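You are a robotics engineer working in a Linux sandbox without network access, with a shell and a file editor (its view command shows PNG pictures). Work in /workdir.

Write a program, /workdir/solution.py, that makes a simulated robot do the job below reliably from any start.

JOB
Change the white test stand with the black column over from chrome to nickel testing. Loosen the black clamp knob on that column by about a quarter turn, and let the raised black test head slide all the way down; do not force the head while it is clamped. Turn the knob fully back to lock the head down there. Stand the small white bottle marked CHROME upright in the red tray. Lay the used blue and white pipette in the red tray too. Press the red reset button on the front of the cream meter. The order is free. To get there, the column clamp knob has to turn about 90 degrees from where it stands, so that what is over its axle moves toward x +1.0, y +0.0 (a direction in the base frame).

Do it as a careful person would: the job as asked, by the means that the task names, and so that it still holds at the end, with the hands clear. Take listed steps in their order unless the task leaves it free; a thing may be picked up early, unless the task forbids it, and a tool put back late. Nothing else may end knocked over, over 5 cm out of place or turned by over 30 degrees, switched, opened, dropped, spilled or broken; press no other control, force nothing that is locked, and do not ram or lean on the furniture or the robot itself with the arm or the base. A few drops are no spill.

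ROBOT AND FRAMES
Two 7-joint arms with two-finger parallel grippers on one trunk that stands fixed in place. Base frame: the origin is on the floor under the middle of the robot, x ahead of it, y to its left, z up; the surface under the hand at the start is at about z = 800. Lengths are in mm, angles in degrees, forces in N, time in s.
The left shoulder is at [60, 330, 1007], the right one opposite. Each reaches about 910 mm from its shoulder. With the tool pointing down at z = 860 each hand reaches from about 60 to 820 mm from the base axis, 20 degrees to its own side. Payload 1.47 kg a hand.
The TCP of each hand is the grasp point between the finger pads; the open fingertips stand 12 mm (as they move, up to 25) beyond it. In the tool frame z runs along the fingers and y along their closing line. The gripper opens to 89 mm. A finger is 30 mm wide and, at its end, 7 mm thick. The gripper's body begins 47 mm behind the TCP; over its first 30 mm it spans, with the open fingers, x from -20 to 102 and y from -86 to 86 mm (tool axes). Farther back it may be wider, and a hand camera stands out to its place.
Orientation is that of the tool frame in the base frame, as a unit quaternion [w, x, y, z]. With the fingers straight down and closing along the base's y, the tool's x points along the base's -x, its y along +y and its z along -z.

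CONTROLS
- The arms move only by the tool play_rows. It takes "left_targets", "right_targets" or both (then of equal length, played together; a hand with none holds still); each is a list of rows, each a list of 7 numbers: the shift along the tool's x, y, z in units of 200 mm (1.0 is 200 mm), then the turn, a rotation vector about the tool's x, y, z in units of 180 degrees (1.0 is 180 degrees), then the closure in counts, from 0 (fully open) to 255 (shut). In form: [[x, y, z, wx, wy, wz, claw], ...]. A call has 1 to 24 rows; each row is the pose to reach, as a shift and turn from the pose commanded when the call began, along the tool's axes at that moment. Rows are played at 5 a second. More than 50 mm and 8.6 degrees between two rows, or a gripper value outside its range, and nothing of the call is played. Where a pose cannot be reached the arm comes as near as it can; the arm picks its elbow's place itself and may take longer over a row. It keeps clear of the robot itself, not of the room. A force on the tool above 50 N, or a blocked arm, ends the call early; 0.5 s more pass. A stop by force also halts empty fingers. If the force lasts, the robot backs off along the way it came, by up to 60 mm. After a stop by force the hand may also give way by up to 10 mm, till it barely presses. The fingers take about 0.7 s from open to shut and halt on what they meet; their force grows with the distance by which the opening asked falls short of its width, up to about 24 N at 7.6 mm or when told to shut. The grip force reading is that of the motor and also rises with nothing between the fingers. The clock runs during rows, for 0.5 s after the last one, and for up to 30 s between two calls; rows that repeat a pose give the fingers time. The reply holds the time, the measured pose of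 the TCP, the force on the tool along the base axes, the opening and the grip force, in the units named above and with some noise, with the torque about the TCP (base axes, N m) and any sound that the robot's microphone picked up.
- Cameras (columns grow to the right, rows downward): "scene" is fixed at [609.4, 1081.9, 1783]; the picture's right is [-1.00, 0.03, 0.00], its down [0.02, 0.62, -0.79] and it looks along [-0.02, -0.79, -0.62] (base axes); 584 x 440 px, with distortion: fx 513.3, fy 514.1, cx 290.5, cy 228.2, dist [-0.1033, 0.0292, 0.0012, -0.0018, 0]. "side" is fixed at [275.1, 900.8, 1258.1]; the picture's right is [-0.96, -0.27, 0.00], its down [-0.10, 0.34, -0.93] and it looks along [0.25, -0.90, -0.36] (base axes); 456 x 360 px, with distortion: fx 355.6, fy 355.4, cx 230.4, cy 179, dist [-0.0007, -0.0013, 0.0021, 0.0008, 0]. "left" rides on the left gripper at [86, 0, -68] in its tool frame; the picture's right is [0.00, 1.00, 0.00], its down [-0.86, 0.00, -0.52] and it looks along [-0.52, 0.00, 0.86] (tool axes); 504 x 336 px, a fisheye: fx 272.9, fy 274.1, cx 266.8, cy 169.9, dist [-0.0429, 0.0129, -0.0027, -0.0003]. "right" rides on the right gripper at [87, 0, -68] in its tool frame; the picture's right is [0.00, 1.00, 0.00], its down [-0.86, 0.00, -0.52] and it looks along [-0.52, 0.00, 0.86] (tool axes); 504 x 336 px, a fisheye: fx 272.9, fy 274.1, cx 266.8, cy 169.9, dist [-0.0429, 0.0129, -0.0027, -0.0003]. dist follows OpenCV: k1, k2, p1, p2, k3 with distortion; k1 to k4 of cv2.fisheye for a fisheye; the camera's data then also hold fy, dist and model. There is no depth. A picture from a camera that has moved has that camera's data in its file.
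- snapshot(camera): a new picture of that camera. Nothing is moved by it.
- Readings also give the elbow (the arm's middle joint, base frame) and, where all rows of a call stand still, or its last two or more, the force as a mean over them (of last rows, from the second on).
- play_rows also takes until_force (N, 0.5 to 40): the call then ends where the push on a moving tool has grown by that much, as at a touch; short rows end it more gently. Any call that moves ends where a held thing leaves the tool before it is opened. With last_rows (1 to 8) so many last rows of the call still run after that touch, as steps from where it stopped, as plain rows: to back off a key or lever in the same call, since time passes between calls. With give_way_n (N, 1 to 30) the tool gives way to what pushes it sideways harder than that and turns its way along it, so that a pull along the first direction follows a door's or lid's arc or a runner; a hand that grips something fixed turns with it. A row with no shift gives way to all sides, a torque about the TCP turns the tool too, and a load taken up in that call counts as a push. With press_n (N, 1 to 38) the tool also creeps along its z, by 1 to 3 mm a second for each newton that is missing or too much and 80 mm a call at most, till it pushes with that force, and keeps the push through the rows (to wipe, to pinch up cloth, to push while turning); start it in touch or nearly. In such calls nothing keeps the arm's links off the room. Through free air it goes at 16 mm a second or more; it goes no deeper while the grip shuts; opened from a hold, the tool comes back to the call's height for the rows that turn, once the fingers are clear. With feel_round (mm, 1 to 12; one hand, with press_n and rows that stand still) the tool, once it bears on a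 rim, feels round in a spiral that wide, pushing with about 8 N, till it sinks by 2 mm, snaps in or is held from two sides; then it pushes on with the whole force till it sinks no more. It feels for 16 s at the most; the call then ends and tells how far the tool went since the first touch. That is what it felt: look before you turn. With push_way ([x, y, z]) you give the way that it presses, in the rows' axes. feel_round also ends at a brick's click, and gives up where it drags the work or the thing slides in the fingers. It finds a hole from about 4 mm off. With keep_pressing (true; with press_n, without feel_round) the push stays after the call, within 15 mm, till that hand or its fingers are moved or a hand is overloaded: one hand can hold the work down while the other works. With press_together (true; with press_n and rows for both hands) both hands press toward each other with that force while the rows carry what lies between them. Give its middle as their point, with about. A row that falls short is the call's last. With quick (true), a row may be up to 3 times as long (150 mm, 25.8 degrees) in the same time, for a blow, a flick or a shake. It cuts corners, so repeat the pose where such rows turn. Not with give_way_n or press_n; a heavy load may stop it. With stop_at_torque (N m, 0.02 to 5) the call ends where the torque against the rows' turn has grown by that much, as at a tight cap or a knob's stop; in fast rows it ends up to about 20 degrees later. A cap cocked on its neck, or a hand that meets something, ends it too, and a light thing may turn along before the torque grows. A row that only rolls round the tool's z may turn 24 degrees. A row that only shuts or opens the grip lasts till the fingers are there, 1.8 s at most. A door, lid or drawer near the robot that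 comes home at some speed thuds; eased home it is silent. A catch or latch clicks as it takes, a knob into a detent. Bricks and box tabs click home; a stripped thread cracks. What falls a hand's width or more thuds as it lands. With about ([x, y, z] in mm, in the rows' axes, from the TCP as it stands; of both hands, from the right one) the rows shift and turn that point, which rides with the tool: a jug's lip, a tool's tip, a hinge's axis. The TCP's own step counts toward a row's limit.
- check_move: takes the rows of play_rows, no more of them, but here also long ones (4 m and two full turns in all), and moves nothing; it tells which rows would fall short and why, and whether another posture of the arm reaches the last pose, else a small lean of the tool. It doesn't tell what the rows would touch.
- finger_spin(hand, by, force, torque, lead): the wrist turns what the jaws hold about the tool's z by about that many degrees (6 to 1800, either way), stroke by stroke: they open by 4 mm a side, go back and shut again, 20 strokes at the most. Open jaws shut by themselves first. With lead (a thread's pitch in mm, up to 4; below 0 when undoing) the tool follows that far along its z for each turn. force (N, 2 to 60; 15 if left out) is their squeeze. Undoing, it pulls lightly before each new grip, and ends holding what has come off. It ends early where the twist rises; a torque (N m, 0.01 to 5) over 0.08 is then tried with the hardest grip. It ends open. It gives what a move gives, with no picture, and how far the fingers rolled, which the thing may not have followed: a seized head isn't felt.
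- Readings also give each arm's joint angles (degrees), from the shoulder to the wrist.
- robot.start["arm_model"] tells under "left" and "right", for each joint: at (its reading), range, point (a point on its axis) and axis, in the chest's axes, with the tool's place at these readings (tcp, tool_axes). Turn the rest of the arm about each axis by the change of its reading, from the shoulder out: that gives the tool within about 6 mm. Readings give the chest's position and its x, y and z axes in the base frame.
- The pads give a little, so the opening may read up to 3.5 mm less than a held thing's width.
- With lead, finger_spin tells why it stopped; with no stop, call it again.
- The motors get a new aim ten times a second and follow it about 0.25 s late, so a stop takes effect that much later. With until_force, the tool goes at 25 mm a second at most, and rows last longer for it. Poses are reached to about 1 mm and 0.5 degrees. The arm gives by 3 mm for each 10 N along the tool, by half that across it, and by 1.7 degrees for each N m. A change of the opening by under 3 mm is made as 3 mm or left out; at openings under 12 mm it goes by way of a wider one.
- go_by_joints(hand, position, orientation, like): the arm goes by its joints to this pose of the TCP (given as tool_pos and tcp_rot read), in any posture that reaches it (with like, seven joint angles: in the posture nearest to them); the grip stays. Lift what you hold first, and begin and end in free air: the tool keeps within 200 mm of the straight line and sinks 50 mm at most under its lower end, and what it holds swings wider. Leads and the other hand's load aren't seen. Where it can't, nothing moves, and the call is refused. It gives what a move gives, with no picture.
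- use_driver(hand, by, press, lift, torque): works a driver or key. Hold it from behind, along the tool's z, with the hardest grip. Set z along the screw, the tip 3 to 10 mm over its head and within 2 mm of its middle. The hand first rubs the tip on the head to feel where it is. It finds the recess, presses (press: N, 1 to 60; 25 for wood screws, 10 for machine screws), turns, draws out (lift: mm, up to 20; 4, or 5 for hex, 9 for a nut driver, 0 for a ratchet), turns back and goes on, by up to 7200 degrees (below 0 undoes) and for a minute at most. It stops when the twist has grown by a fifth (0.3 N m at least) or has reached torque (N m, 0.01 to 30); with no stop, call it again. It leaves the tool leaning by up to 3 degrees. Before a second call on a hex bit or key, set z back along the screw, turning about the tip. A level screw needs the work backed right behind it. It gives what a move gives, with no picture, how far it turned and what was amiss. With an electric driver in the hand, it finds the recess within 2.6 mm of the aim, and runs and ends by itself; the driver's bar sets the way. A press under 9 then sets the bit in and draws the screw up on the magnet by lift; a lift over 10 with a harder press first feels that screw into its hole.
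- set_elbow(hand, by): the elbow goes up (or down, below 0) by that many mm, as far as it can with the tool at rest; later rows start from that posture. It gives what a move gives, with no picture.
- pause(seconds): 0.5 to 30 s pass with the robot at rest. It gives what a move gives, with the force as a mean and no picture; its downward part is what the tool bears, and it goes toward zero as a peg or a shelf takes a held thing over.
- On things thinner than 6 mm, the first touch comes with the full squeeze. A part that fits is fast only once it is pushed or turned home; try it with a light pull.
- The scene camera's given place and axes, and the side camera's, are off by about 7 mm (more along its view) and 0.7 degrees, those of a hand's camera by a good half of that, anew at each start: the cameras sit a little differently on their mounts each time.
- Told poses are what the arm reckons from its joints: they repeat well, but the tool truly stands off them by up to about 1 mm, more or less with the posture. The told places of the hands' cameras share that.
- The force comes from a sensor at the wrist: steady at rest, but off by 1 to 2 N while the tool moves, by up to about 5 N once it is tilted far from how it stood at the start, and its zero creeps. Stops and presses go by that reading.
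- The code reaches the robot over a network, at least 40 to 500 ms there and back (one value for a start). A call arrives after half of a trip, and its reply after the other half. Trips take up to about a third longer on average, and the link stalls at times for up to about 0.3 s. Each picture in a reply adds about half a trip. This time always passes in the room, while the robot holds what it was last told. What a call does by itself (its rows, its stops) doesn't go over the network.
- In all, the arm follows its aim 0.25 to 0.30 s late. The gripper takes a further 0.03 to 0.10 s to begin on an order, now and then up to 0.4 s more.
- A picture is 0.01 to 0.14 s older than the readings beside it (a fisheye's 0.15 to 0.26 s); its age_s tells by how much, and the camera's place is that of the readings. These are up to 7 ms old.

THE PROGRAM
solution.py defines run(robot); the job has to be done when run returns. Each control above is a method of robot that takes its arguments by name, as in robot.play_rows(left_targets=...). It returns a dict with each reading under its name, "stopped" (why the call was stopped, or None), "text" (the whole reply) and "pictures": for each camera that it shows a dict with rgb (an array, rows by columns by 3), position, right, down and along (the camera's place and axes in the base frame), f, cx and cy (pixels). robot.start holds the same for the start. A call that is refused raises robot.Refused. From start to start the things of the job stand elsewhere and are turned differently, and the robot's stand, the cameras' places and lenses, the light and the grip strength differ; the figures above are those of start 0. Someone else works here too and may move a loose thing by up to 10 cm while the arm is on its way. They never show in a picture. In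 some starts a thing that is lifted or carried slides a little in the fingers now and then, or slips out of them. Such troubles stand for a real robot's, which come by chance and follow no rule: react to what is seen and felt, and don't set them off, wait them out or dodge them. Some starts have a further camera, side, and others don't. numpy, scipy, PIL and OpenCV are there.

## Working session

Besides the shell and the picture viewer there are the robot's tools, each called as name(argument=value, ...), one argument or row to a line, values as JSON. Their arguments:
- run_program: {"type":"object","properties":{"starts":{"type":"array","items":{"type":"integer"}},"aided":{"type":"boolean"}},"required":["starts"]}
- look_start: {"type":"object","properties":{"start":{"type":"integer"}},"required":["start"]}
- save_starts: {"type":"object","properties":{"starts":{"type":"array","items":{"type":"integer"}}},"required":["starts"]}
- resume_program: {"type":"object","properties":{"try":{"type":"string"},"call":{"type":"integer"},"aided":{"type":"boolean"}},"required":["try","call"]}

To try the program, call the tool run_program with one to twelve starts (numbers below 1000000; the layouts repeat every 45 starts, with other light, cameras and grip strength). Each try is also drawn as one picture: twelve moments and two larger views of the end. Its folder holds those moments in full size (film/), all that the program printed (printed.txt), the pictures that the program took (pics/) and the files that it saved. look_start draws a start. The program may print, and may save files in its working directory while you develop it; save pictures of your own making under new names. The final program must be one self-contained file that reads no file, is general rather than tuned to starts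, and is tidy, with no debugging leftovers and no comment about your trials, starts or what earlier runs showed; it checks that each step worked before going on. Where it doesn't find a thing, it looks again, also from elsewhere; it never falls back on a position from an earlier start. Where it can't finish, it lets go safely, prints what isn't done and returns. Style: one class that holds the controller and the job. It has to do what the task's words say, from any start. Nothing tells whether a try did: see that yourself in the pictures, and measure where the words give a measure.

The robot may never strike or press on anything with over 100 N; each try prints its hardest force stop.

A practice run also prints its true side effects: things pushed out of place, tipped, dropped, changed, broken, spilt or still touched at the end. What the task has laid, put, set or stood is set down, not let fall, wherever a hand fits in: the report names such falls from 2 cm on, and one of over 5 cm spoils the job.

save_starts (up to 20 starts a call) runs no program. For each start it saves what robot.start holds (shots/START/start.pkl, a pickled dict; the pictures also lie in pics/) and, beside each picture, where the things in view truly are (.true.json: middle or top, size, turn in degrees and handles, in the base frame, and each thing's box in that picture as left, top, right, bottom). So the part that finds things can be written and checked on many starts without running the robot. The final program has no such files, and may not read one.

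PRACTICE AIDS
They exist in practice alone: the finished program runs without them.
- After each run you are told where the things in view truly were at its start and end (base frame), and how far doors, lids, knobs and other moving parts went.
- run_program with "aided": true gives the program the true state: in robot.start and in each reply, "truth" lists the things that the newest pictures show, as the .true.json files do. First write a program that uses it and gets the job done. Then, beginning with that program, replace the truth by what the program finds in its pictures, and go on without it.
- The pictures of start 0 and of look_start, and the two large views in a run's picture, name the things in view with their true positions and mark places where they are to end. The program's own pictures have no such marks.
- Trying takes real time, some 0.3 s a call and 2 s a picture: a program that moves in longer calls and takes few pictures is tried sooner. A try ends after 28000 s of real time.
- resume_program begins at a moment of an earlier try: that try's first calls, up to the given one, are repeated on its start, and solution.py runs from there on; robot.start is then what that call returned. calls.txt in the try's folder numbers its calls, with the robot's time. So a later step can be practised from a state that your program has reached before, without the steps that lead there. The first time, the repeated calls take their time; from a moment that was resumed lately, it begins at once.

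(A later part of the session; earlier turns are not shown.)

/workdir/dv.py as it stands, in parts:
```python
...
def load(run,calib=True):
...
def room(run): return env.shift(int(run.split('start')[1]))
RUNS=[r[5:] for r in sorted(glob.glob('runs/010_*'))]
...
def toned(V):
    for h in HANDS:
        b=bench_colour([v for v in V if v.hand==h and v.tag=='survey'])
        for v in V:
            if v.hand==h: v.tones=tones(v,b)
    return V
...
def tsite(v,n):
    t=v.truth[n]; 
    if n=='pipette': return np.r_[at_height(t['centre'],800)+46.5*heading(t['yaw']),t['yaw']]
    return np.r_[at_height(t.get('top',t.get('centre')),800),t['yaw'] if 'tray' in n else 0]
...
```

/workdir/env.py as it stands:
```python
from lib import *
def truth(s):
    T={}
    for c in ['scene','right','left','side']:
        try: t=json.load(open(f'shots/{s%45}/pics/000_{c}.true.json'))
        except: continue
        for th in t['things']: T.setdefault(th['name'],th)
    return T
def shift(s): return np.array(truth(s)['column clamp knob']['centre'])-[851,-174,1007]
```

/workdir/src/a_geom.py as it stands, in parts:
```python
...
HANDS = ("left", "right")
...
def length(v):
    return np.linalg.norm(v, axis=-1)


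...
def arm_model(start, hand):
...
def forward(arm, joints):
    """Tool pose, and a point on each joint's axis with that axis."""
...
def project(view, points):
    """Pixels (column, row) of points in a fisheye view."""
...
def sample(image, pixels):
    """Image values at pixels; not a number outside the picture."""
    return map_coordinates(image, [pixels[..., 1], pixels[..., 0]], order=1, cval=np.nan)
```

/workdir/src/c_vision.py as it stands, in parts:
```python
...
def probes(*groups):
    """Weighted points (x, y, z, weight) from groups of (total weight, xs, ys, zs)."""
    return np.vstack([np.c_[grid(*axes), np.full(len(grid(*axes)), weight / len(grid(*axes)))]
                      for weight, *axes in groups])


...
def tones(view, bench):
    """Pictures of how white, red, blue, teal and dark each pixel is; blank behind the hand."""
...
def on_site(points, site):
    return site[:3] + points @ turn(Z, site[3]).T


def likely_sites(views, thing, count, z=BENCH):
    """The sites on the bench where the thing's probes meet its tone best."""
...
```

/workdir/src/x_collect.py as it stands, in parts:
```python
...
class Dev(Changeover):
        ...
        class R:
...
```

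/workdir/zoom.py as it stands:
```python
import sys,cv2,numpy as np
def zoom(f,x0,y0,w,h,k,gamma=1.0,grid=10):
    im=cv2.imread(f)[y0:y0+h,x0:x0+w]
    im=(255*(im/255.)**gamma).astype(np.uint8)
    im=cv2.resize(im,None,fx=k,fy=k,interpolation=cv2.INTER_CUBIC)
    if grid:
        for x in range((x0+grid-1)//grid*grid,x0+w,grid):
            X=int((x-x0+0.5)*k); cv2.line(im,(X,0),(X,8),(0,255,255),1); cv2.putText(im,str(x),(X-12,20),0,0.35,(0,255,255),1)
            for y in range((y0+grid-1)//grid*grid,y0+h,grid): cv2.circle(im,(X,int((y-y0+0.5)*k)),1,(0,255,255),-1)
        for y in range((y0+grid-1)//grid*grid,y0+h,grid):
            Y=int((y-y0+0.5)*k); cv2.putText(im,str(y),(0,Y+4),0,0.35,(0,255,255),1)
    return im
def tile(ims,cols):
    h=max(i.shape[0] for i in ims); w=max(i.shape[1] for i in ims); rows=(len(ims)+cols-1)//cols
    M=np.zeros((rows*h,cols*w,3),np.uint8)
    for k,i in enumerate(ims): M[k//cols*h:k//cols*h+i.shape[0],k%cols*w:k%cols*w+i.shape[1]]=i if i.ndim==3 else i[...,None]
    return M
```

View /workdir/v/a.png

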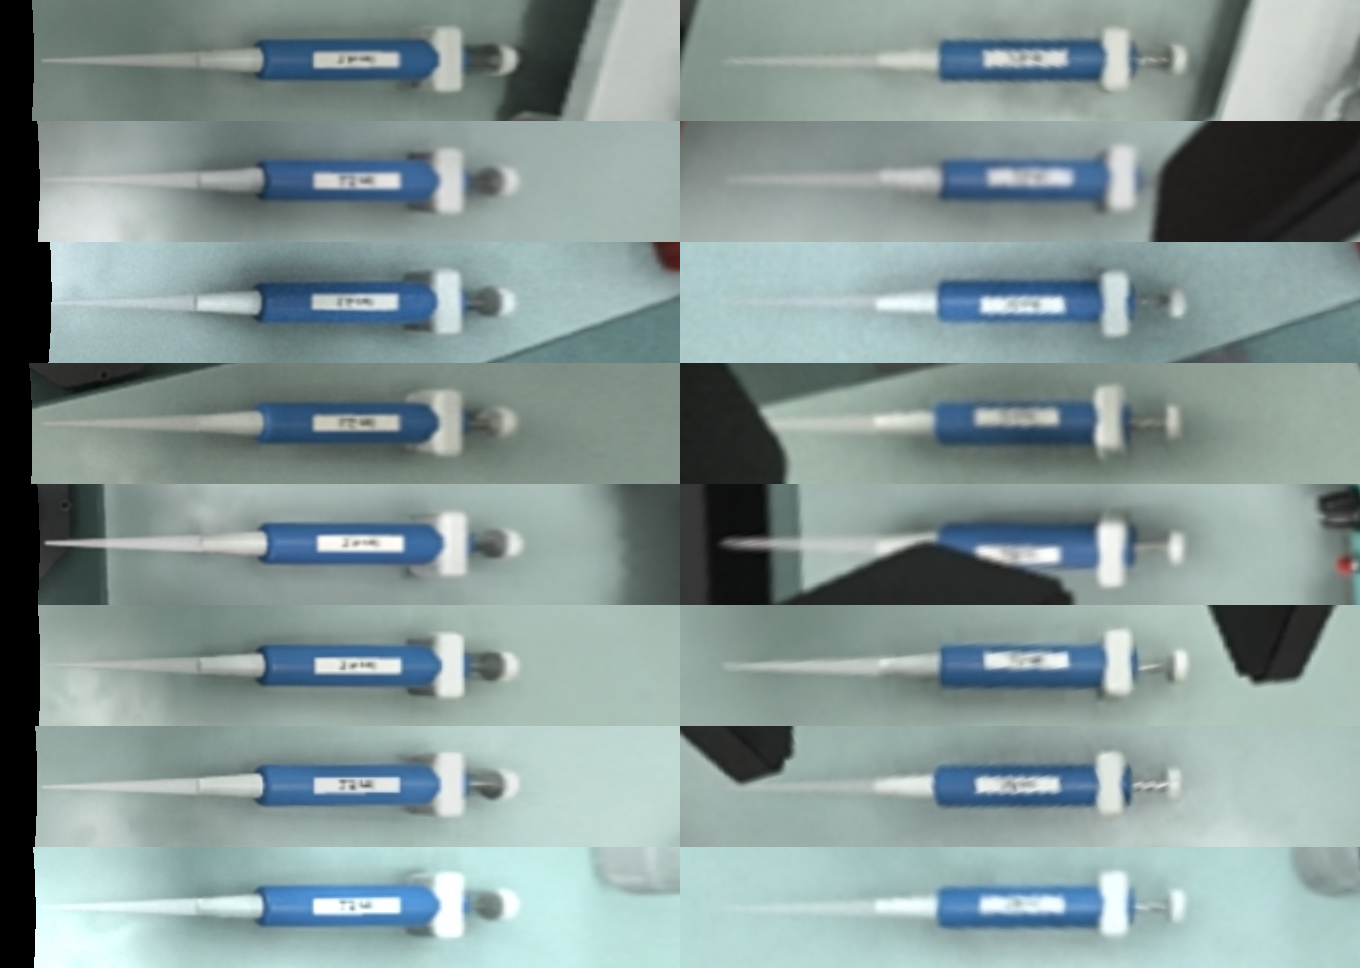

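```bash
cd /workdir && ls runs; for d in runs/00[3-8]*; do echo == $d; cut -c1-230 $d/printed.txt | tail -32; done 2>/dev/null | tail -120
```

```text
004_start0
005_start0
005_start4
005_start9
006_start0
007_start0
008_start22
009_start41
010_start52
010_start56
010_start71
010_start75
010_start80
010_start83
010_start86
010_start89
  move short right 22.9 48.0 [ 560.2   21.  1035.9]
 t 50.7 p [400.5, -0.2, 1150.1] F [0.1, 0.1, 0.1] M [-0.01, 0.0, -0.01] w 68.0 0.1 q [161.9, -50.6, -66.0, 80.2, -50.7, 114.7, -100.3]
 t 53.6 p [400.5, -0.2, 1150.2] F [0.0, 0.1, 0.1] M [-0.02, -0.01, -0.01] w 46.9 0.1 q [161.9, -50.6, -65.9, 80.2, -50.7, 114.7, -100.3]
 t 56.5 p [400.5, -0.2, 1150.2] F [0.0, 0.1, 0.0] M [-0.02, 0.0, -0.01] w 26.0 0.0 q [161.9, -50.6, -65.9, 80.2, -50.7, 114.7, -100.3]
 t 59.6 p [400.5, -0.2, 1150.2] F [0.0, 0.1, 0.1] M [-0.01, 0.0, -0.01] w 0.0 19.4 q [161.9, -50.6, -65.9, 80.2, -50.7, 114.7, -100.3]
 t 62.9 p [400.5, -0.2, 1150.2] F [0.0, 0.1, 0.1] M [-0.01, -0.01, -0.01] w 88.9 0.1 q [161.9, -50.6, -65.9, 80.2, -50.7, 114.7, -100.3]
  move short left 19.8 11.9 [ 536.9   38.2 1034.1]
  move short left 36.5 35.6 [ 536.8   38.4 1033.2]
  move short left 12.0 5.7 [ 545.9    9.5 1030.2]
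 t 117.8 p [400.4, 0.6, 1150.6] F [0.1, -0.2, 0.1] M [0.03, 0.02, 0.01] w 68.0 0.0 q [160.9, -48.3, -67.7, 80.3, -48.6, 113.3, -101.7]
 t 120.6 p [400.4, 0.6, 1150.6] F [0.2, -0.2, 0.1] M [0.02, 0.02, 0.01] w 46.9 0.0 q [160.9, -48.3, -67.7, 80.3, -48.6, 113.3, -101.7]
 t 123.5 p [400.4, 0.6, 1150.6] F [0.2, -0.2, 0.1] M [0.03, 0.03, 0.01] w 26.0 0.0 q [160.9, -48.3, -67.7, 80.3, -48.6, 113.3, -101.7]
 t 126.6 p [400.4, 0.6, 1150.6] F [0.0, -0.2, 0.0] M [0.02, 0.0, 0.01] w 0.0 19.9 q [160.9, -48.3, -67.7, 80.3, -48.6, 113.3, -101.7]
 t 129.9 p [400.4, 0.6, 1150.6] F [0.1, -0.2, 0.1] M [0.02, 0.01, 0.0] w 88.9 0.0 q [160.9, -48.3, -67.7, 80.3, -48.6, 113.3, -101.7]
== runs/005_start4
  move short right 15.1 7.1 [ 538.1  -34.9 1032. ]
  move short right 6.5 5.9 [ 541.6  -15.2 1031.1]
  move short right 7.1 4.9 [ 566.1   46.  1041. ]
  move short right 104.4 51.4 [ 565.6   45.5 1041.4]
  move short right 25.3 51.3 [ 560.    23.6 1036.3]
 t 58.0 p [400.5, -0.8, 1150.6] F [0.2, -0.4, 0.3] M [0.05, 0.02, 0.0] w 67.9 0.0 q [159.3, -46.7, -68.7, 81.0, -46.6, 111.5, -102.6]
 t 61.4 p [400.5, -0.8, 1150.6] F [0.2, -0.4, 0.3] M [0.04, 0.03, -0.01] w 46.8 0.1 q [159.3, -46.7, -68.7, 81.0, -46.6, 111.5, -102.6]
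 t 64.7 p [400.5, -0.8, 1150.6] F [0.2, -0.5, 0.4] M [0.06, 0.03, 0.0] w 26.0 0.1 q [159.3, -46.7, -68.7, 81.0, -46.6, 111.5, -102.6]
 t 67.9 p [400.5, -0.8, 1150.6] F [0.2, -0.5, 0.3] M [0.06, 0.01, -0.01] w 0.0 19.2 q [159.3, -46.7, -68.7, 81.0, -46.6, 111.5, -102.6]
 t 71.7 p [400.5, -0.8, 1150.6] F [0.5, -0.4, 0.4] M [0.06, 0.05, -0.01] w 88.7 0.0 q [159.3, -46.7, -68.7, 81.0, -46.6, 111.5, -102.6]
  move short left 19.5 11.5 [ 536.7   37.6 1033.5]
  move short left 36.9 35.7 [ 536.3   38.6 1033.3]
  move short left 12.1 5.7 [ 546.4   10.  1030.5]
 t 135.2 p [400.8, -0.1, 1150.0] F [-0.3, -0.2, 0.0] M [0.05, -0.04, 0.0] w 67.9 0.1 q [159.1, -45.8, -69.7, 80.9, -45.7, 110.9, -102.9]
 t 138.5 p [400.8, -0.1, 1150.0] F [-0.3, -0.3, 0.0] M [0.06, -0.05, 0.0] w 46.8 0.1 q [159.1, -45.8, -69.7, 80.9, -45.7, 110.9, -102.9]
 t 141.9 p [400.8, -0.1, 1150.0] F [-0.3, -0.3, 0.1] M [0.06, -0.05, 0.0] w 26.0 0.1 q [159.1, -45.8, -69.7, 80.9, -45.7, 110.9, -102.9]
 t 145.2 p [400.8, -0.1, 1150.0] F [-0.3, -0.3, 0.1] M [0.06, -0.04, 0.0] w 0.0 18.2 q [159.1, -45.8, -69.7, 80.9, -45.7, 110.9, -102.9]
 t 149.1 p [400.8, -0.1, 1150.0] F [-0.3, -0.3, 0.1] M [0.07, -0.06, 0.0] w 88.7 0.1 q [159.1, -45.8, -69.7, 80.9, -45.7, 110.9, -102.9]
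== runs/005_start9
  move short right 15.0 7.5 [ 538.7  -35.4 1032.7]
  move short right 6.3 6.3 [ 542.   -15.  1030.6]
  move short right 7.7 5.6 [ 565.4   45.5 1041.1]
  move short right 104.0 50.9 [ 565.2   45.8 1041.5]
  move short right 24.5 51.0 [ 560.2   22.8 1035.8]
 t 52.1 p [400.9, -0.6, 1150.9] F [0.1, -0.1, 0.1] M [0.01, 0.01, 0.0] w 67.9 0.1 q [161.4, -49.8, -66.6, 80.2, -49.8, 114.1, -100.5]
 t 55.1 p [400.9, -0.6, 1150.9] F [0.2, -0.1, 0.2] M [0.0, 0.03, 0.0] w 46.7 0.1 q [161.4, -49.8, -66.6, 80.2, -49.8, 114.1, -100.5]
 t 58.0 p [400.9, -0.6, 1150.9] F [0.1, 0.1, 0.1] M [-0.01, 0.01, 0.0] w 26.1 0.1 q [161.4, -49.8, -66.6, 80.2, -49.8, 114.1, -100.5]
 t 61.1 p [400.9, -0.6, 1150.9] F [0.2, 0.0, 0.1] M [0.0, 0.02, 0.0] w 0.0 22.7 q [161.4, -49.8, -66.6, 80.2, -49.8, 114.1, -100.5]
 t 64.4 p [400.9, -0.6, 1150.9] F [0.2, -0.1, 0.1] M [0.01, 0.03, -0.01] w 88.7 0.0 q [161.4, -49.8, -66.6, 80.2, -49.8, 114.1, -100.5]
  move short left 19.7 11.7 [ 537.1   38.5 1033.6]
  move short left 35.9 35.8 [ 537.1   38.7 1034. ]
  move short left 12.0 5.4 [ 546.     9.6 1030. ]
 t 119.8 p [399.1, -0.3, 1150.1] F [0.1, 0.2, 0.0] M [-0.02, 0.03, 0.0] w 67.9 0.1 q [157.3, -42.2, -71.9, 81.6, -42.4, 108.6, -104.9]
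 t 122.8 p [399.1, -0.3, 1150.1] F [0.2, 0.2, 0.0] M [-0.02, 0.04, 0.0] w 46.7 0.0 q [157.3, -42.2, -71.9, 81.6, -42.4, 108.6, -104.9]
 t 125.7 p [399.1, -0.3, 1150.1] F [0.1, 0.1, 0.0] M [-0.02, 0.03, 0.0] w 26.1 0.0 q [157.3, -42.2, -71.9, 81.6, -42.4, 108.6, -104.9]
 t 128.8 p [399.1, -0.3, 1150.1] F [0.1, 0.0, 0.0] M [0.0, 0.03, 0.0] w 0.0 22.3 q [157.3, -42.2, -71.9, 81.6, -42.4, 108.6, -104.9]
 t 132.2 p [399.1, -0.3, 1150.1] F [0.0, 0.1, 0.2] M [-0.02, 0.01, 0.0] w 88.7 0.1 q [157.3, -42.2, -71.9, 81.6, -42.4, 108.6, -104.9]
== runs/006_start0
 t 6.4 p [722.0, -138.2, 1157.2] F [0.3, -0.1, 0.9] M [0.03, 0.13, -0.02] w 88.9 0.1 q [24.4, 12.0, -3.2, 92.8, -50.4, 35.7, -31.6]
 t 9.9 p [772.8, -150.8, 1002.0] F [0.6, -0.1, 1.4] M [0.03, 0.19, -0.02] w 40.0 0.0 q [32.9, 31.8, -12.6, 102.3, -138.1, 53.2, 67.7]
at t 19.9 knob 0.0 head 90.0 p [841.7, -164.8, 1005.9] F [1.5, 0.1, 0.2] M [0.01, 0.03, -0.07] w 40.0 0.1  
shut t 23.7 knob 0.6 head 90.0 p [841.7, -164.7, 1006.3] F [1.6, 0.4, 2.0] M [0.02, 0.06, -0.07] w 23.1 24.1  
turn t 26.6 knob 11.7 head 90.0 p [841.6, -164.8, 1008.0] F [1.4, -0.1, 1.9] M [-0.06, 0.15, 0.0] w 23.1 23.6  
turn t 29.0 knob 23.2 head 90.0 p [842.2, -164.5, 1009.8] F [1.0, 0.2, 2.2] M [-0.16, 0.13, 0.02] w 23.1 24.5  
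turn t 31.5 knob 34.0 head 89.9 p [842.9, -164.8, 1011.4] F [0.7, -0.1, 1.5] M [-0.03, 0.18, -0.02] w 23.1 23.9  
turn t 33.9 knob 44.9 head 89.9 p [843.7, -164.8, 1013.0] F [0.8, -0.2, 1.2] M [0.01, 0.21, 0.01] w 23.1 24.1  
turn t 36.4 knob 56.3 head 89.9 p [845.0, -164.9, 1014.2] F [0.1, 0.0, 0.4] M [-0.11, 0.15, 0.12] w 23.1 23.8  
open t 39.4 knob 56.3 head 89.8 p [845.0, -165.0, 1014.3] F [0.3, 0.1, 0.6] M [0.01, 0.1, -0.02] w 40.5 0.0  
open t 42.7 knob 56.3 head 89.8 p [845.0, -164.9, 1014.3] F [0.3, 0.2, 0.6] M [0.0, 0.1, -0.03] w 40.5 0.0  
back t 47.3 knob 56.3 head 89.8 p [841.3, -163.7, 1007.7] F [0.6, 0.2, 0.5] M [0.01, 0.1, -0.06] w 40.5 0.1  
shut t 50.6 knob 56.3 head 89.4 p [841.5, -163.6, 1007.3] F [0.5, 0.2, 0.7] M [0.03, 0.13, -0.05] w 22.9 24.0  
turn t 53.7 knob 64.8 head 89.6 p [841.5, -163.8, 1008.8] F [0.4, 0.4, 0.4] M [-0.01, 0.25, -0.07] w 22.9 23.7  
turn t 55.9 knob 73.1 head 89.8 p [842.1, -163.8, 1010.5] F [0.1, 0.3, -4.1] M [-0.09, 0.21, -0.02] w 22.9 23.3  
turn t 58.2 knob 81.6 head 90.2 p [843.0, -163.8, 1012.5] F [-0.1, 0.2, -3.2] M [0.0, 0.24, -0.03] w 22.9 23.9  
turn t 60.5 knob 89.8 head 90.0 p [843.6, -164.0, 1013.6] F [-1.0, 0.5, -3.6] M [-0.03, 0.21, 0.0] w 22.9 23.9  
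down t 63.3 knob 89.8 head 85.1 p [843.7, -163.9, 1008.4] F [-0.4, 1.4, -4.0] M [-0.08, 0.16, -0.1] w 22.9 23.7  
open t 66.5 knob 98.3 head 72.8 p [843.8, -164.2, 1008.0] F [-0.8, -0.4, -3.6] M [0.03, 0.18, -0.08] w 40.7 2.0  
open t 69.7 knob 98.5 head 72.9 p [843.8, -164.2, 1008.1] F [-0.8, -0.7, -3.5] M [0.03, 0.18, -0.08] w 40.7 1.5  
== runs/007_start0
turn t 19.2 knob 44.5 head 90.0 p [844.2, -164.0, 1013.9] F [2.0, -0.6, 3.7] M [-0.09, 0.1, 0.08] w 23.1 23.8  
turn t 31.6 knob 89.6 head 89.9 p [844.1, -163.9, 1014.1] F [-0.1, 2.7, -3.2] M [0.04, 0.2, 0.06] w 22.4 23.7  
down t 37.9 knob 89.5 head 10.6 p [844.2, -163.9, 934.7] F [-0.2, 3.2, -3.1] M [-0.02, 0.15, -0.04] w 22.4 23.4  
down t 40.1 knob 89.5 head 8.7 p [844.1, -163.9, 932.9] F [-0.1, 3.1, -3.1] M [0.01, 0.17, -0.04] w 22.4 23.9  
down t 42.1 knob 89.5 head 6.8 p [844.2, -163.7, 930.8] F [-0.4, 3.1, -3.0] M [-0.01, 0.15, -0.05] w 22.4 24.0  
down t 44.2 knob 89.5 head 4.6 p [844.1, -164.0, 928.8] F [-0.3, 2.9, -3.0] M [0.01, 0.15, -0.02] w 22.4 23.9  
down t 46.3 knob 89.5 head 2.2 p [844.1, -164.2, 926.3] F [-0.3, 3.0, -3.0] M [0.0, 0.12, -0.02] w 22.4 24.2  
down t 48.4 knob 89.5 head 2.0 p [844.1, -164.2, 926.1] F [-1.0, 2.8, -1.2] M [-0.02, 0.15, -0.02] w 22.4 24.2  
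down t 50.5 knob 89.4 head 1.1 p [844.1, -164.1, 925.4] F [-1.6, 2.7, -0.2] M [-0.01, 0.13, -0.02] w 22.4 23.8  
down t 52.5 knob 89.3 head -0.5 p [844.2, -163.8, 923.6] F [-1.8, 2.9, 0.1] M [-0.03, 0.11, -0.06] w 22.4 23.8  
up t 54.4 knob 89.4 head -0.5 p [844.2, -163.8, 923.5] F [-1.7, 3.0, -0.4] M [-0.04, 0.09, -0.04] w 22.4 24.0  
turn t 58.4 knob 55.1 head -1.2 p [841.9, -163.9, 917.7] F [1.0, 3.4, -0.1] M [0.01, 0.16, 0.01] w 22.4 24.0  
open t 62.5 knob 55.0 head -1.4 p [841.7, -165.5, 916.0] F [0.8, 0.3, 0.9] M [0.01, 0.17, -0.09] w 40.0 0.2  
turn t 71.9 knob 22.6 head -1.3 p [841.1, -164.0, 917.8] F [-2.1, -0.8, 0.9] M [0.13, 0.2, -0.08] w 22.9 24.1  
shut t 79.2 knob 22.7 head -1.3 p [844.0, -164.3, 923.4] F [1.1, 0.3, 1.0] M [0.0, 0.14, -0.06] w 23.1 23.8  
turn t 84.8 knob 0.3 head -1.3 p [840.7, -164.2, 918.7] F [0.5, 0.0, 0.8] M [0.06, 0.2, -0.09] w 22.4 24.2 stopped in row 21 (right hand): the torque grew by the amount asked; the commanded pose is now the measured one 
15.163284911192735
still t 86.7 knob 0.3 head -1.3 p [840.7, -164.2, 918.7] F [0.9, -0.3, 1.0] M [0.1, 0.18, 0.07] w 22.4 23.7  
turn t 88.7 knob -0.0 head -1.3 p [840.4, -164.2, 918.2] F [1.4, 0.7, 1.5] M [0.03, 0.4, 0.0] w 22.9 23.9  
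turn t 90.8 knob -0.0 head -1.3 p [840.8, -164.3, 917.4] F [2.3, 0.1, 1.6] M [0.06, 0.45, 0.01] w 22.9 23.2  
open t 94.1 knob 0.0 head -1.3 p [840.8, -164.3, 917.3] F [0.9, 0.0, 1.0] M [0.03, 0.2, -0.04] w 40.0 0.1  
== runs/008_start22
 t 42.5 p [426.7, -275.0, 894.6] F [-0.2, -0.5, -0.3] M [0.04, -0.07, 0.05] w 88.8 0.0 
 t 46.0 p [430.1, -267.3, 895.1] F [-0.1, -0.4, -0.3] M [0.02, -0.05, 0.05] w 88.8 0.1 
{'name': 'reset button', 'centre': [524.0, -7.0, 860.0], 'handles': [[521.0, -7.0, 860.0]], 'moves': 'slides', 'axis': [0.99, -0.03, -0.13], 'now': -0.0, 'shut_open': [0.0, 2.0]}
 t 57.4 p [487.2, -7.1, 876.6] F [-0.4, -0.5, -0.2] M [0.06, -0.08, 0.04] w 0.0 17.6 
 t 60.5 p [495.1, -6.8, 875.5] F [-0.3, -0.6, -0.5] M [0.06, -0.09, 0.05] w 0.0 17.2 
None []
 t 62.2 p [496.0, -7.3, 876.1] F [-0.7, -0.5, -0.2] M [0.06, -0.09, 0.06] w 0.0 17.8 
None []
 t 63.9 p [496.7, -6.5, 876.3] F [-0.9, -0.3, 0.5] M [0.06, -0.09, 0.05] w 0.0 17.6 
None []
 t 65.6 p [497.7, -6.8, 876.1] F [-1.7, 0.8, 1.7] M [0.06, -0.12, 0.06] w 0.0 17.0 
None []
 t 67.1 p [498.7, -7.1, 876.3] F [-2.1, 0.1, 0.7] M [0.07, -0.06, 0.06] w 0.0 17.0 
None ['heard: click']
 t 68.7 p [499.2, -7.0, 876.2] F [-2.2, -1.6, 2.0] M [0.02, -0.11, 0.0] w 0.0 17.0 
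None []
 t 70.4 p [499.4, -7.0, 876.2] F [-3.1, -0.8, 2.1] M [0.03, -0.12, 0.02] w 0.0 17.0 
None []
 t 71.9 p [499.7, -6.8, 876.2] F [-5.6, -2.0, 3.1] M [0.01, -0.1, -0.01] w 0.0 17.2 
None []
 t 73.4 p [500.7, -6.4, 877.0] F [-6.7, -1.5, 3.6] M [0.01, -0.11, 0.0] w 0.0 17.1 
None []
 t 75.0 p [500.9, -6.2, 877.0] F [-8.6, -2.6, 5.1] M [-0.01, -0.09, -0.03] w 0.0 17.2 
None []
```

```bash
cd /workdir && cat > t12.py <<'E'
from dv import *
st=pickle.load(open('shots/0/start.pkl','rb'))
for h in HANDS:
    a=arm_model(st,h); print(a.points[1],a.limits)
    q=np.array(st[h+'_joint angles'])
    for e in (27,35,45,60):
        q[3]=e; (p,R),P,A=forward(a,q); print(e,length(P[5]-P[1]),R.T@(P[5]-p),R.T@(P[6]-p),P[1])
END=probes((1,[46,50],[-12,12],[18]),(-1,[-46,-50],[-13,13],[18]),(1,[-58,-66],[0],[15]),(-1,[60,66],[0],[12]))
for r in RUNS:
    V=toned(load(r)); s=tsite(V[-1],'pipette'); out=[]
    for sel in ([v for v in V if v.tag=='survey'],[v for v in V if v.tag=='pip']):
        for tone in ('white','dark'):
            m=np.nanmean([sample(v.tones[tone],project(v,on_site(END[:,:3],s))) for v in sel],0)
            out.append('%s %.2f (%.2f)'%(tone,m@END[:,3],m[:8]@END[:8,3]))
    print(r,out)
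    S=[v for v in V if v.tag=='survey']
    s=likely_sites(S,HEAD,1,1007)[0]; s[2]=800; T=np.r_[room(r)+[851,-173,800],0]
    f,q=fit(S,PLATE,s,(36,36,0,14)); print('   ',s-T,f-T,q)
E
python3 t12.py
```

```text
[  60.1  330.  1007. ] [[-167. -108. -167.    5. -167.  -87. -167.]
 [ 167.  110.  167.  173.  167.  170.  167.]]
27 648.4369809840839 [  55.8   51.6 -246.8] [   0.     0.  -149.8] [  60.1  330.  1007. ]
35 645.269739242663 [  55.8   51.6 -246.8] [   0.     0.  -149.8] [  60.1  330.  1007. ]
45 636.9239874616565 [  55.8   51.6 -246.8] [   0.     0.  -149.8] [  60.1  330.  1007. ]
60 615.4138303246759 [  55.8   51.6 -246.8] [   0.     0.  -149.8] [  60.1  330.  1007. ]
[  59.9 -330.  1007. ] [[-167. -108. -167.    5. -167.  -87. -167.]
 [ 167.  110.  167.  173.  167.  170.  167.]]
27 648.4553398976213 [  57.8  -49.4 -246.9] [  -0.1   -0.  -149.8] [  59.9 -330.  1007. ]
35 645.2778754894966 [  57.8  -49.4 -246.9] [  -0.1   -0.  -149.8] [  59.9 -330.  1007. ]
45 636.9192119932044 [  57.8  -49.4 -246.9] [  -0.1   -0.  -149.8] [  59.9 -330.  1007. ]
60 615.3896083162791 [  57.8  -49.4 -246.9] [  -0.1   -0.  -149.8] [  59.9 -330.  1007. ]
010_start52 ['white 1.92 (1.02)', 'dark -0.95 (-0.42)', 'white 1.94 (1.05)', 'dark -0.95 (-0.48)']
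    [ 33.  -3.   0. -12.] [-0.9 -2.2  0.  -0.6] 0.5822345542058454
010_start56 ['white 1.53 (0.87)', 'dark -0.75 (-0.38)', 'white 1.96 (1.17)', 'dark -1.02 (-0.69)']
    [ 21. -11.   0. -12.] [-0.9 -3.3  0.  -0.6] 0.461979436962521
010_start71 ['white 1.42 (0.88)', 'dark -0.78 (-0.23)', 'white 1.78 (1.17)', 'dark -1.20 (-0.65)']
    [-3.  3.  0.  0.] [-0.9 -4.8  0.  -1.2] 0.503125447031129
010_start75 ['white 1.51 (0.82)', 'dark -0.95 (-0.31)', 'white 1.96 (1.21)', 'dark -1.04 (-0.52)']
    [31. -3.  0.  0.] [-1.3 -3.3  0.  -0.8] 0.4777540602557028
010_start80 ['white 1.36 (0.80)', 'dark -0.79 (-0.36)', 'white 1.82 (1.03)', 'dark -0.79 (-0.42)']
    [-3.  5.  0.  0.] [-0.3 -3.6  0.  -0.9] 0.43764722686296703
010_start83 ['white 1.34 (0.80)', 'dark -0.77 (-0.39)', 'white 2.21 (1.28)', 'dark -0.80 (-0.59)']
    [ 51.  -5.   0. -12.] [ 0.2 -1.6  0.  -0.5] 0.4770210013612792
010_start86 ['white 1.58 (0.90)', 'dark -0.84 (-0.34)', 'white 1.86 (1.17)', 'dark -0.74 (-0.45)']
    [-11.   1.   0.   0.] [ 1.6 -6.3  0.  -1.6] 0.5204454186616423
010_start89 ['white 2.10 (1.24)', 'dark -0.70 (-0.31)', 'white 2.52 (1.66)', 'dark -0.75 (-0.43)']
    [-3.  1.  0.  0.] [-0.3 -1.6  0.  -0.2] 0.618753834592785
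```

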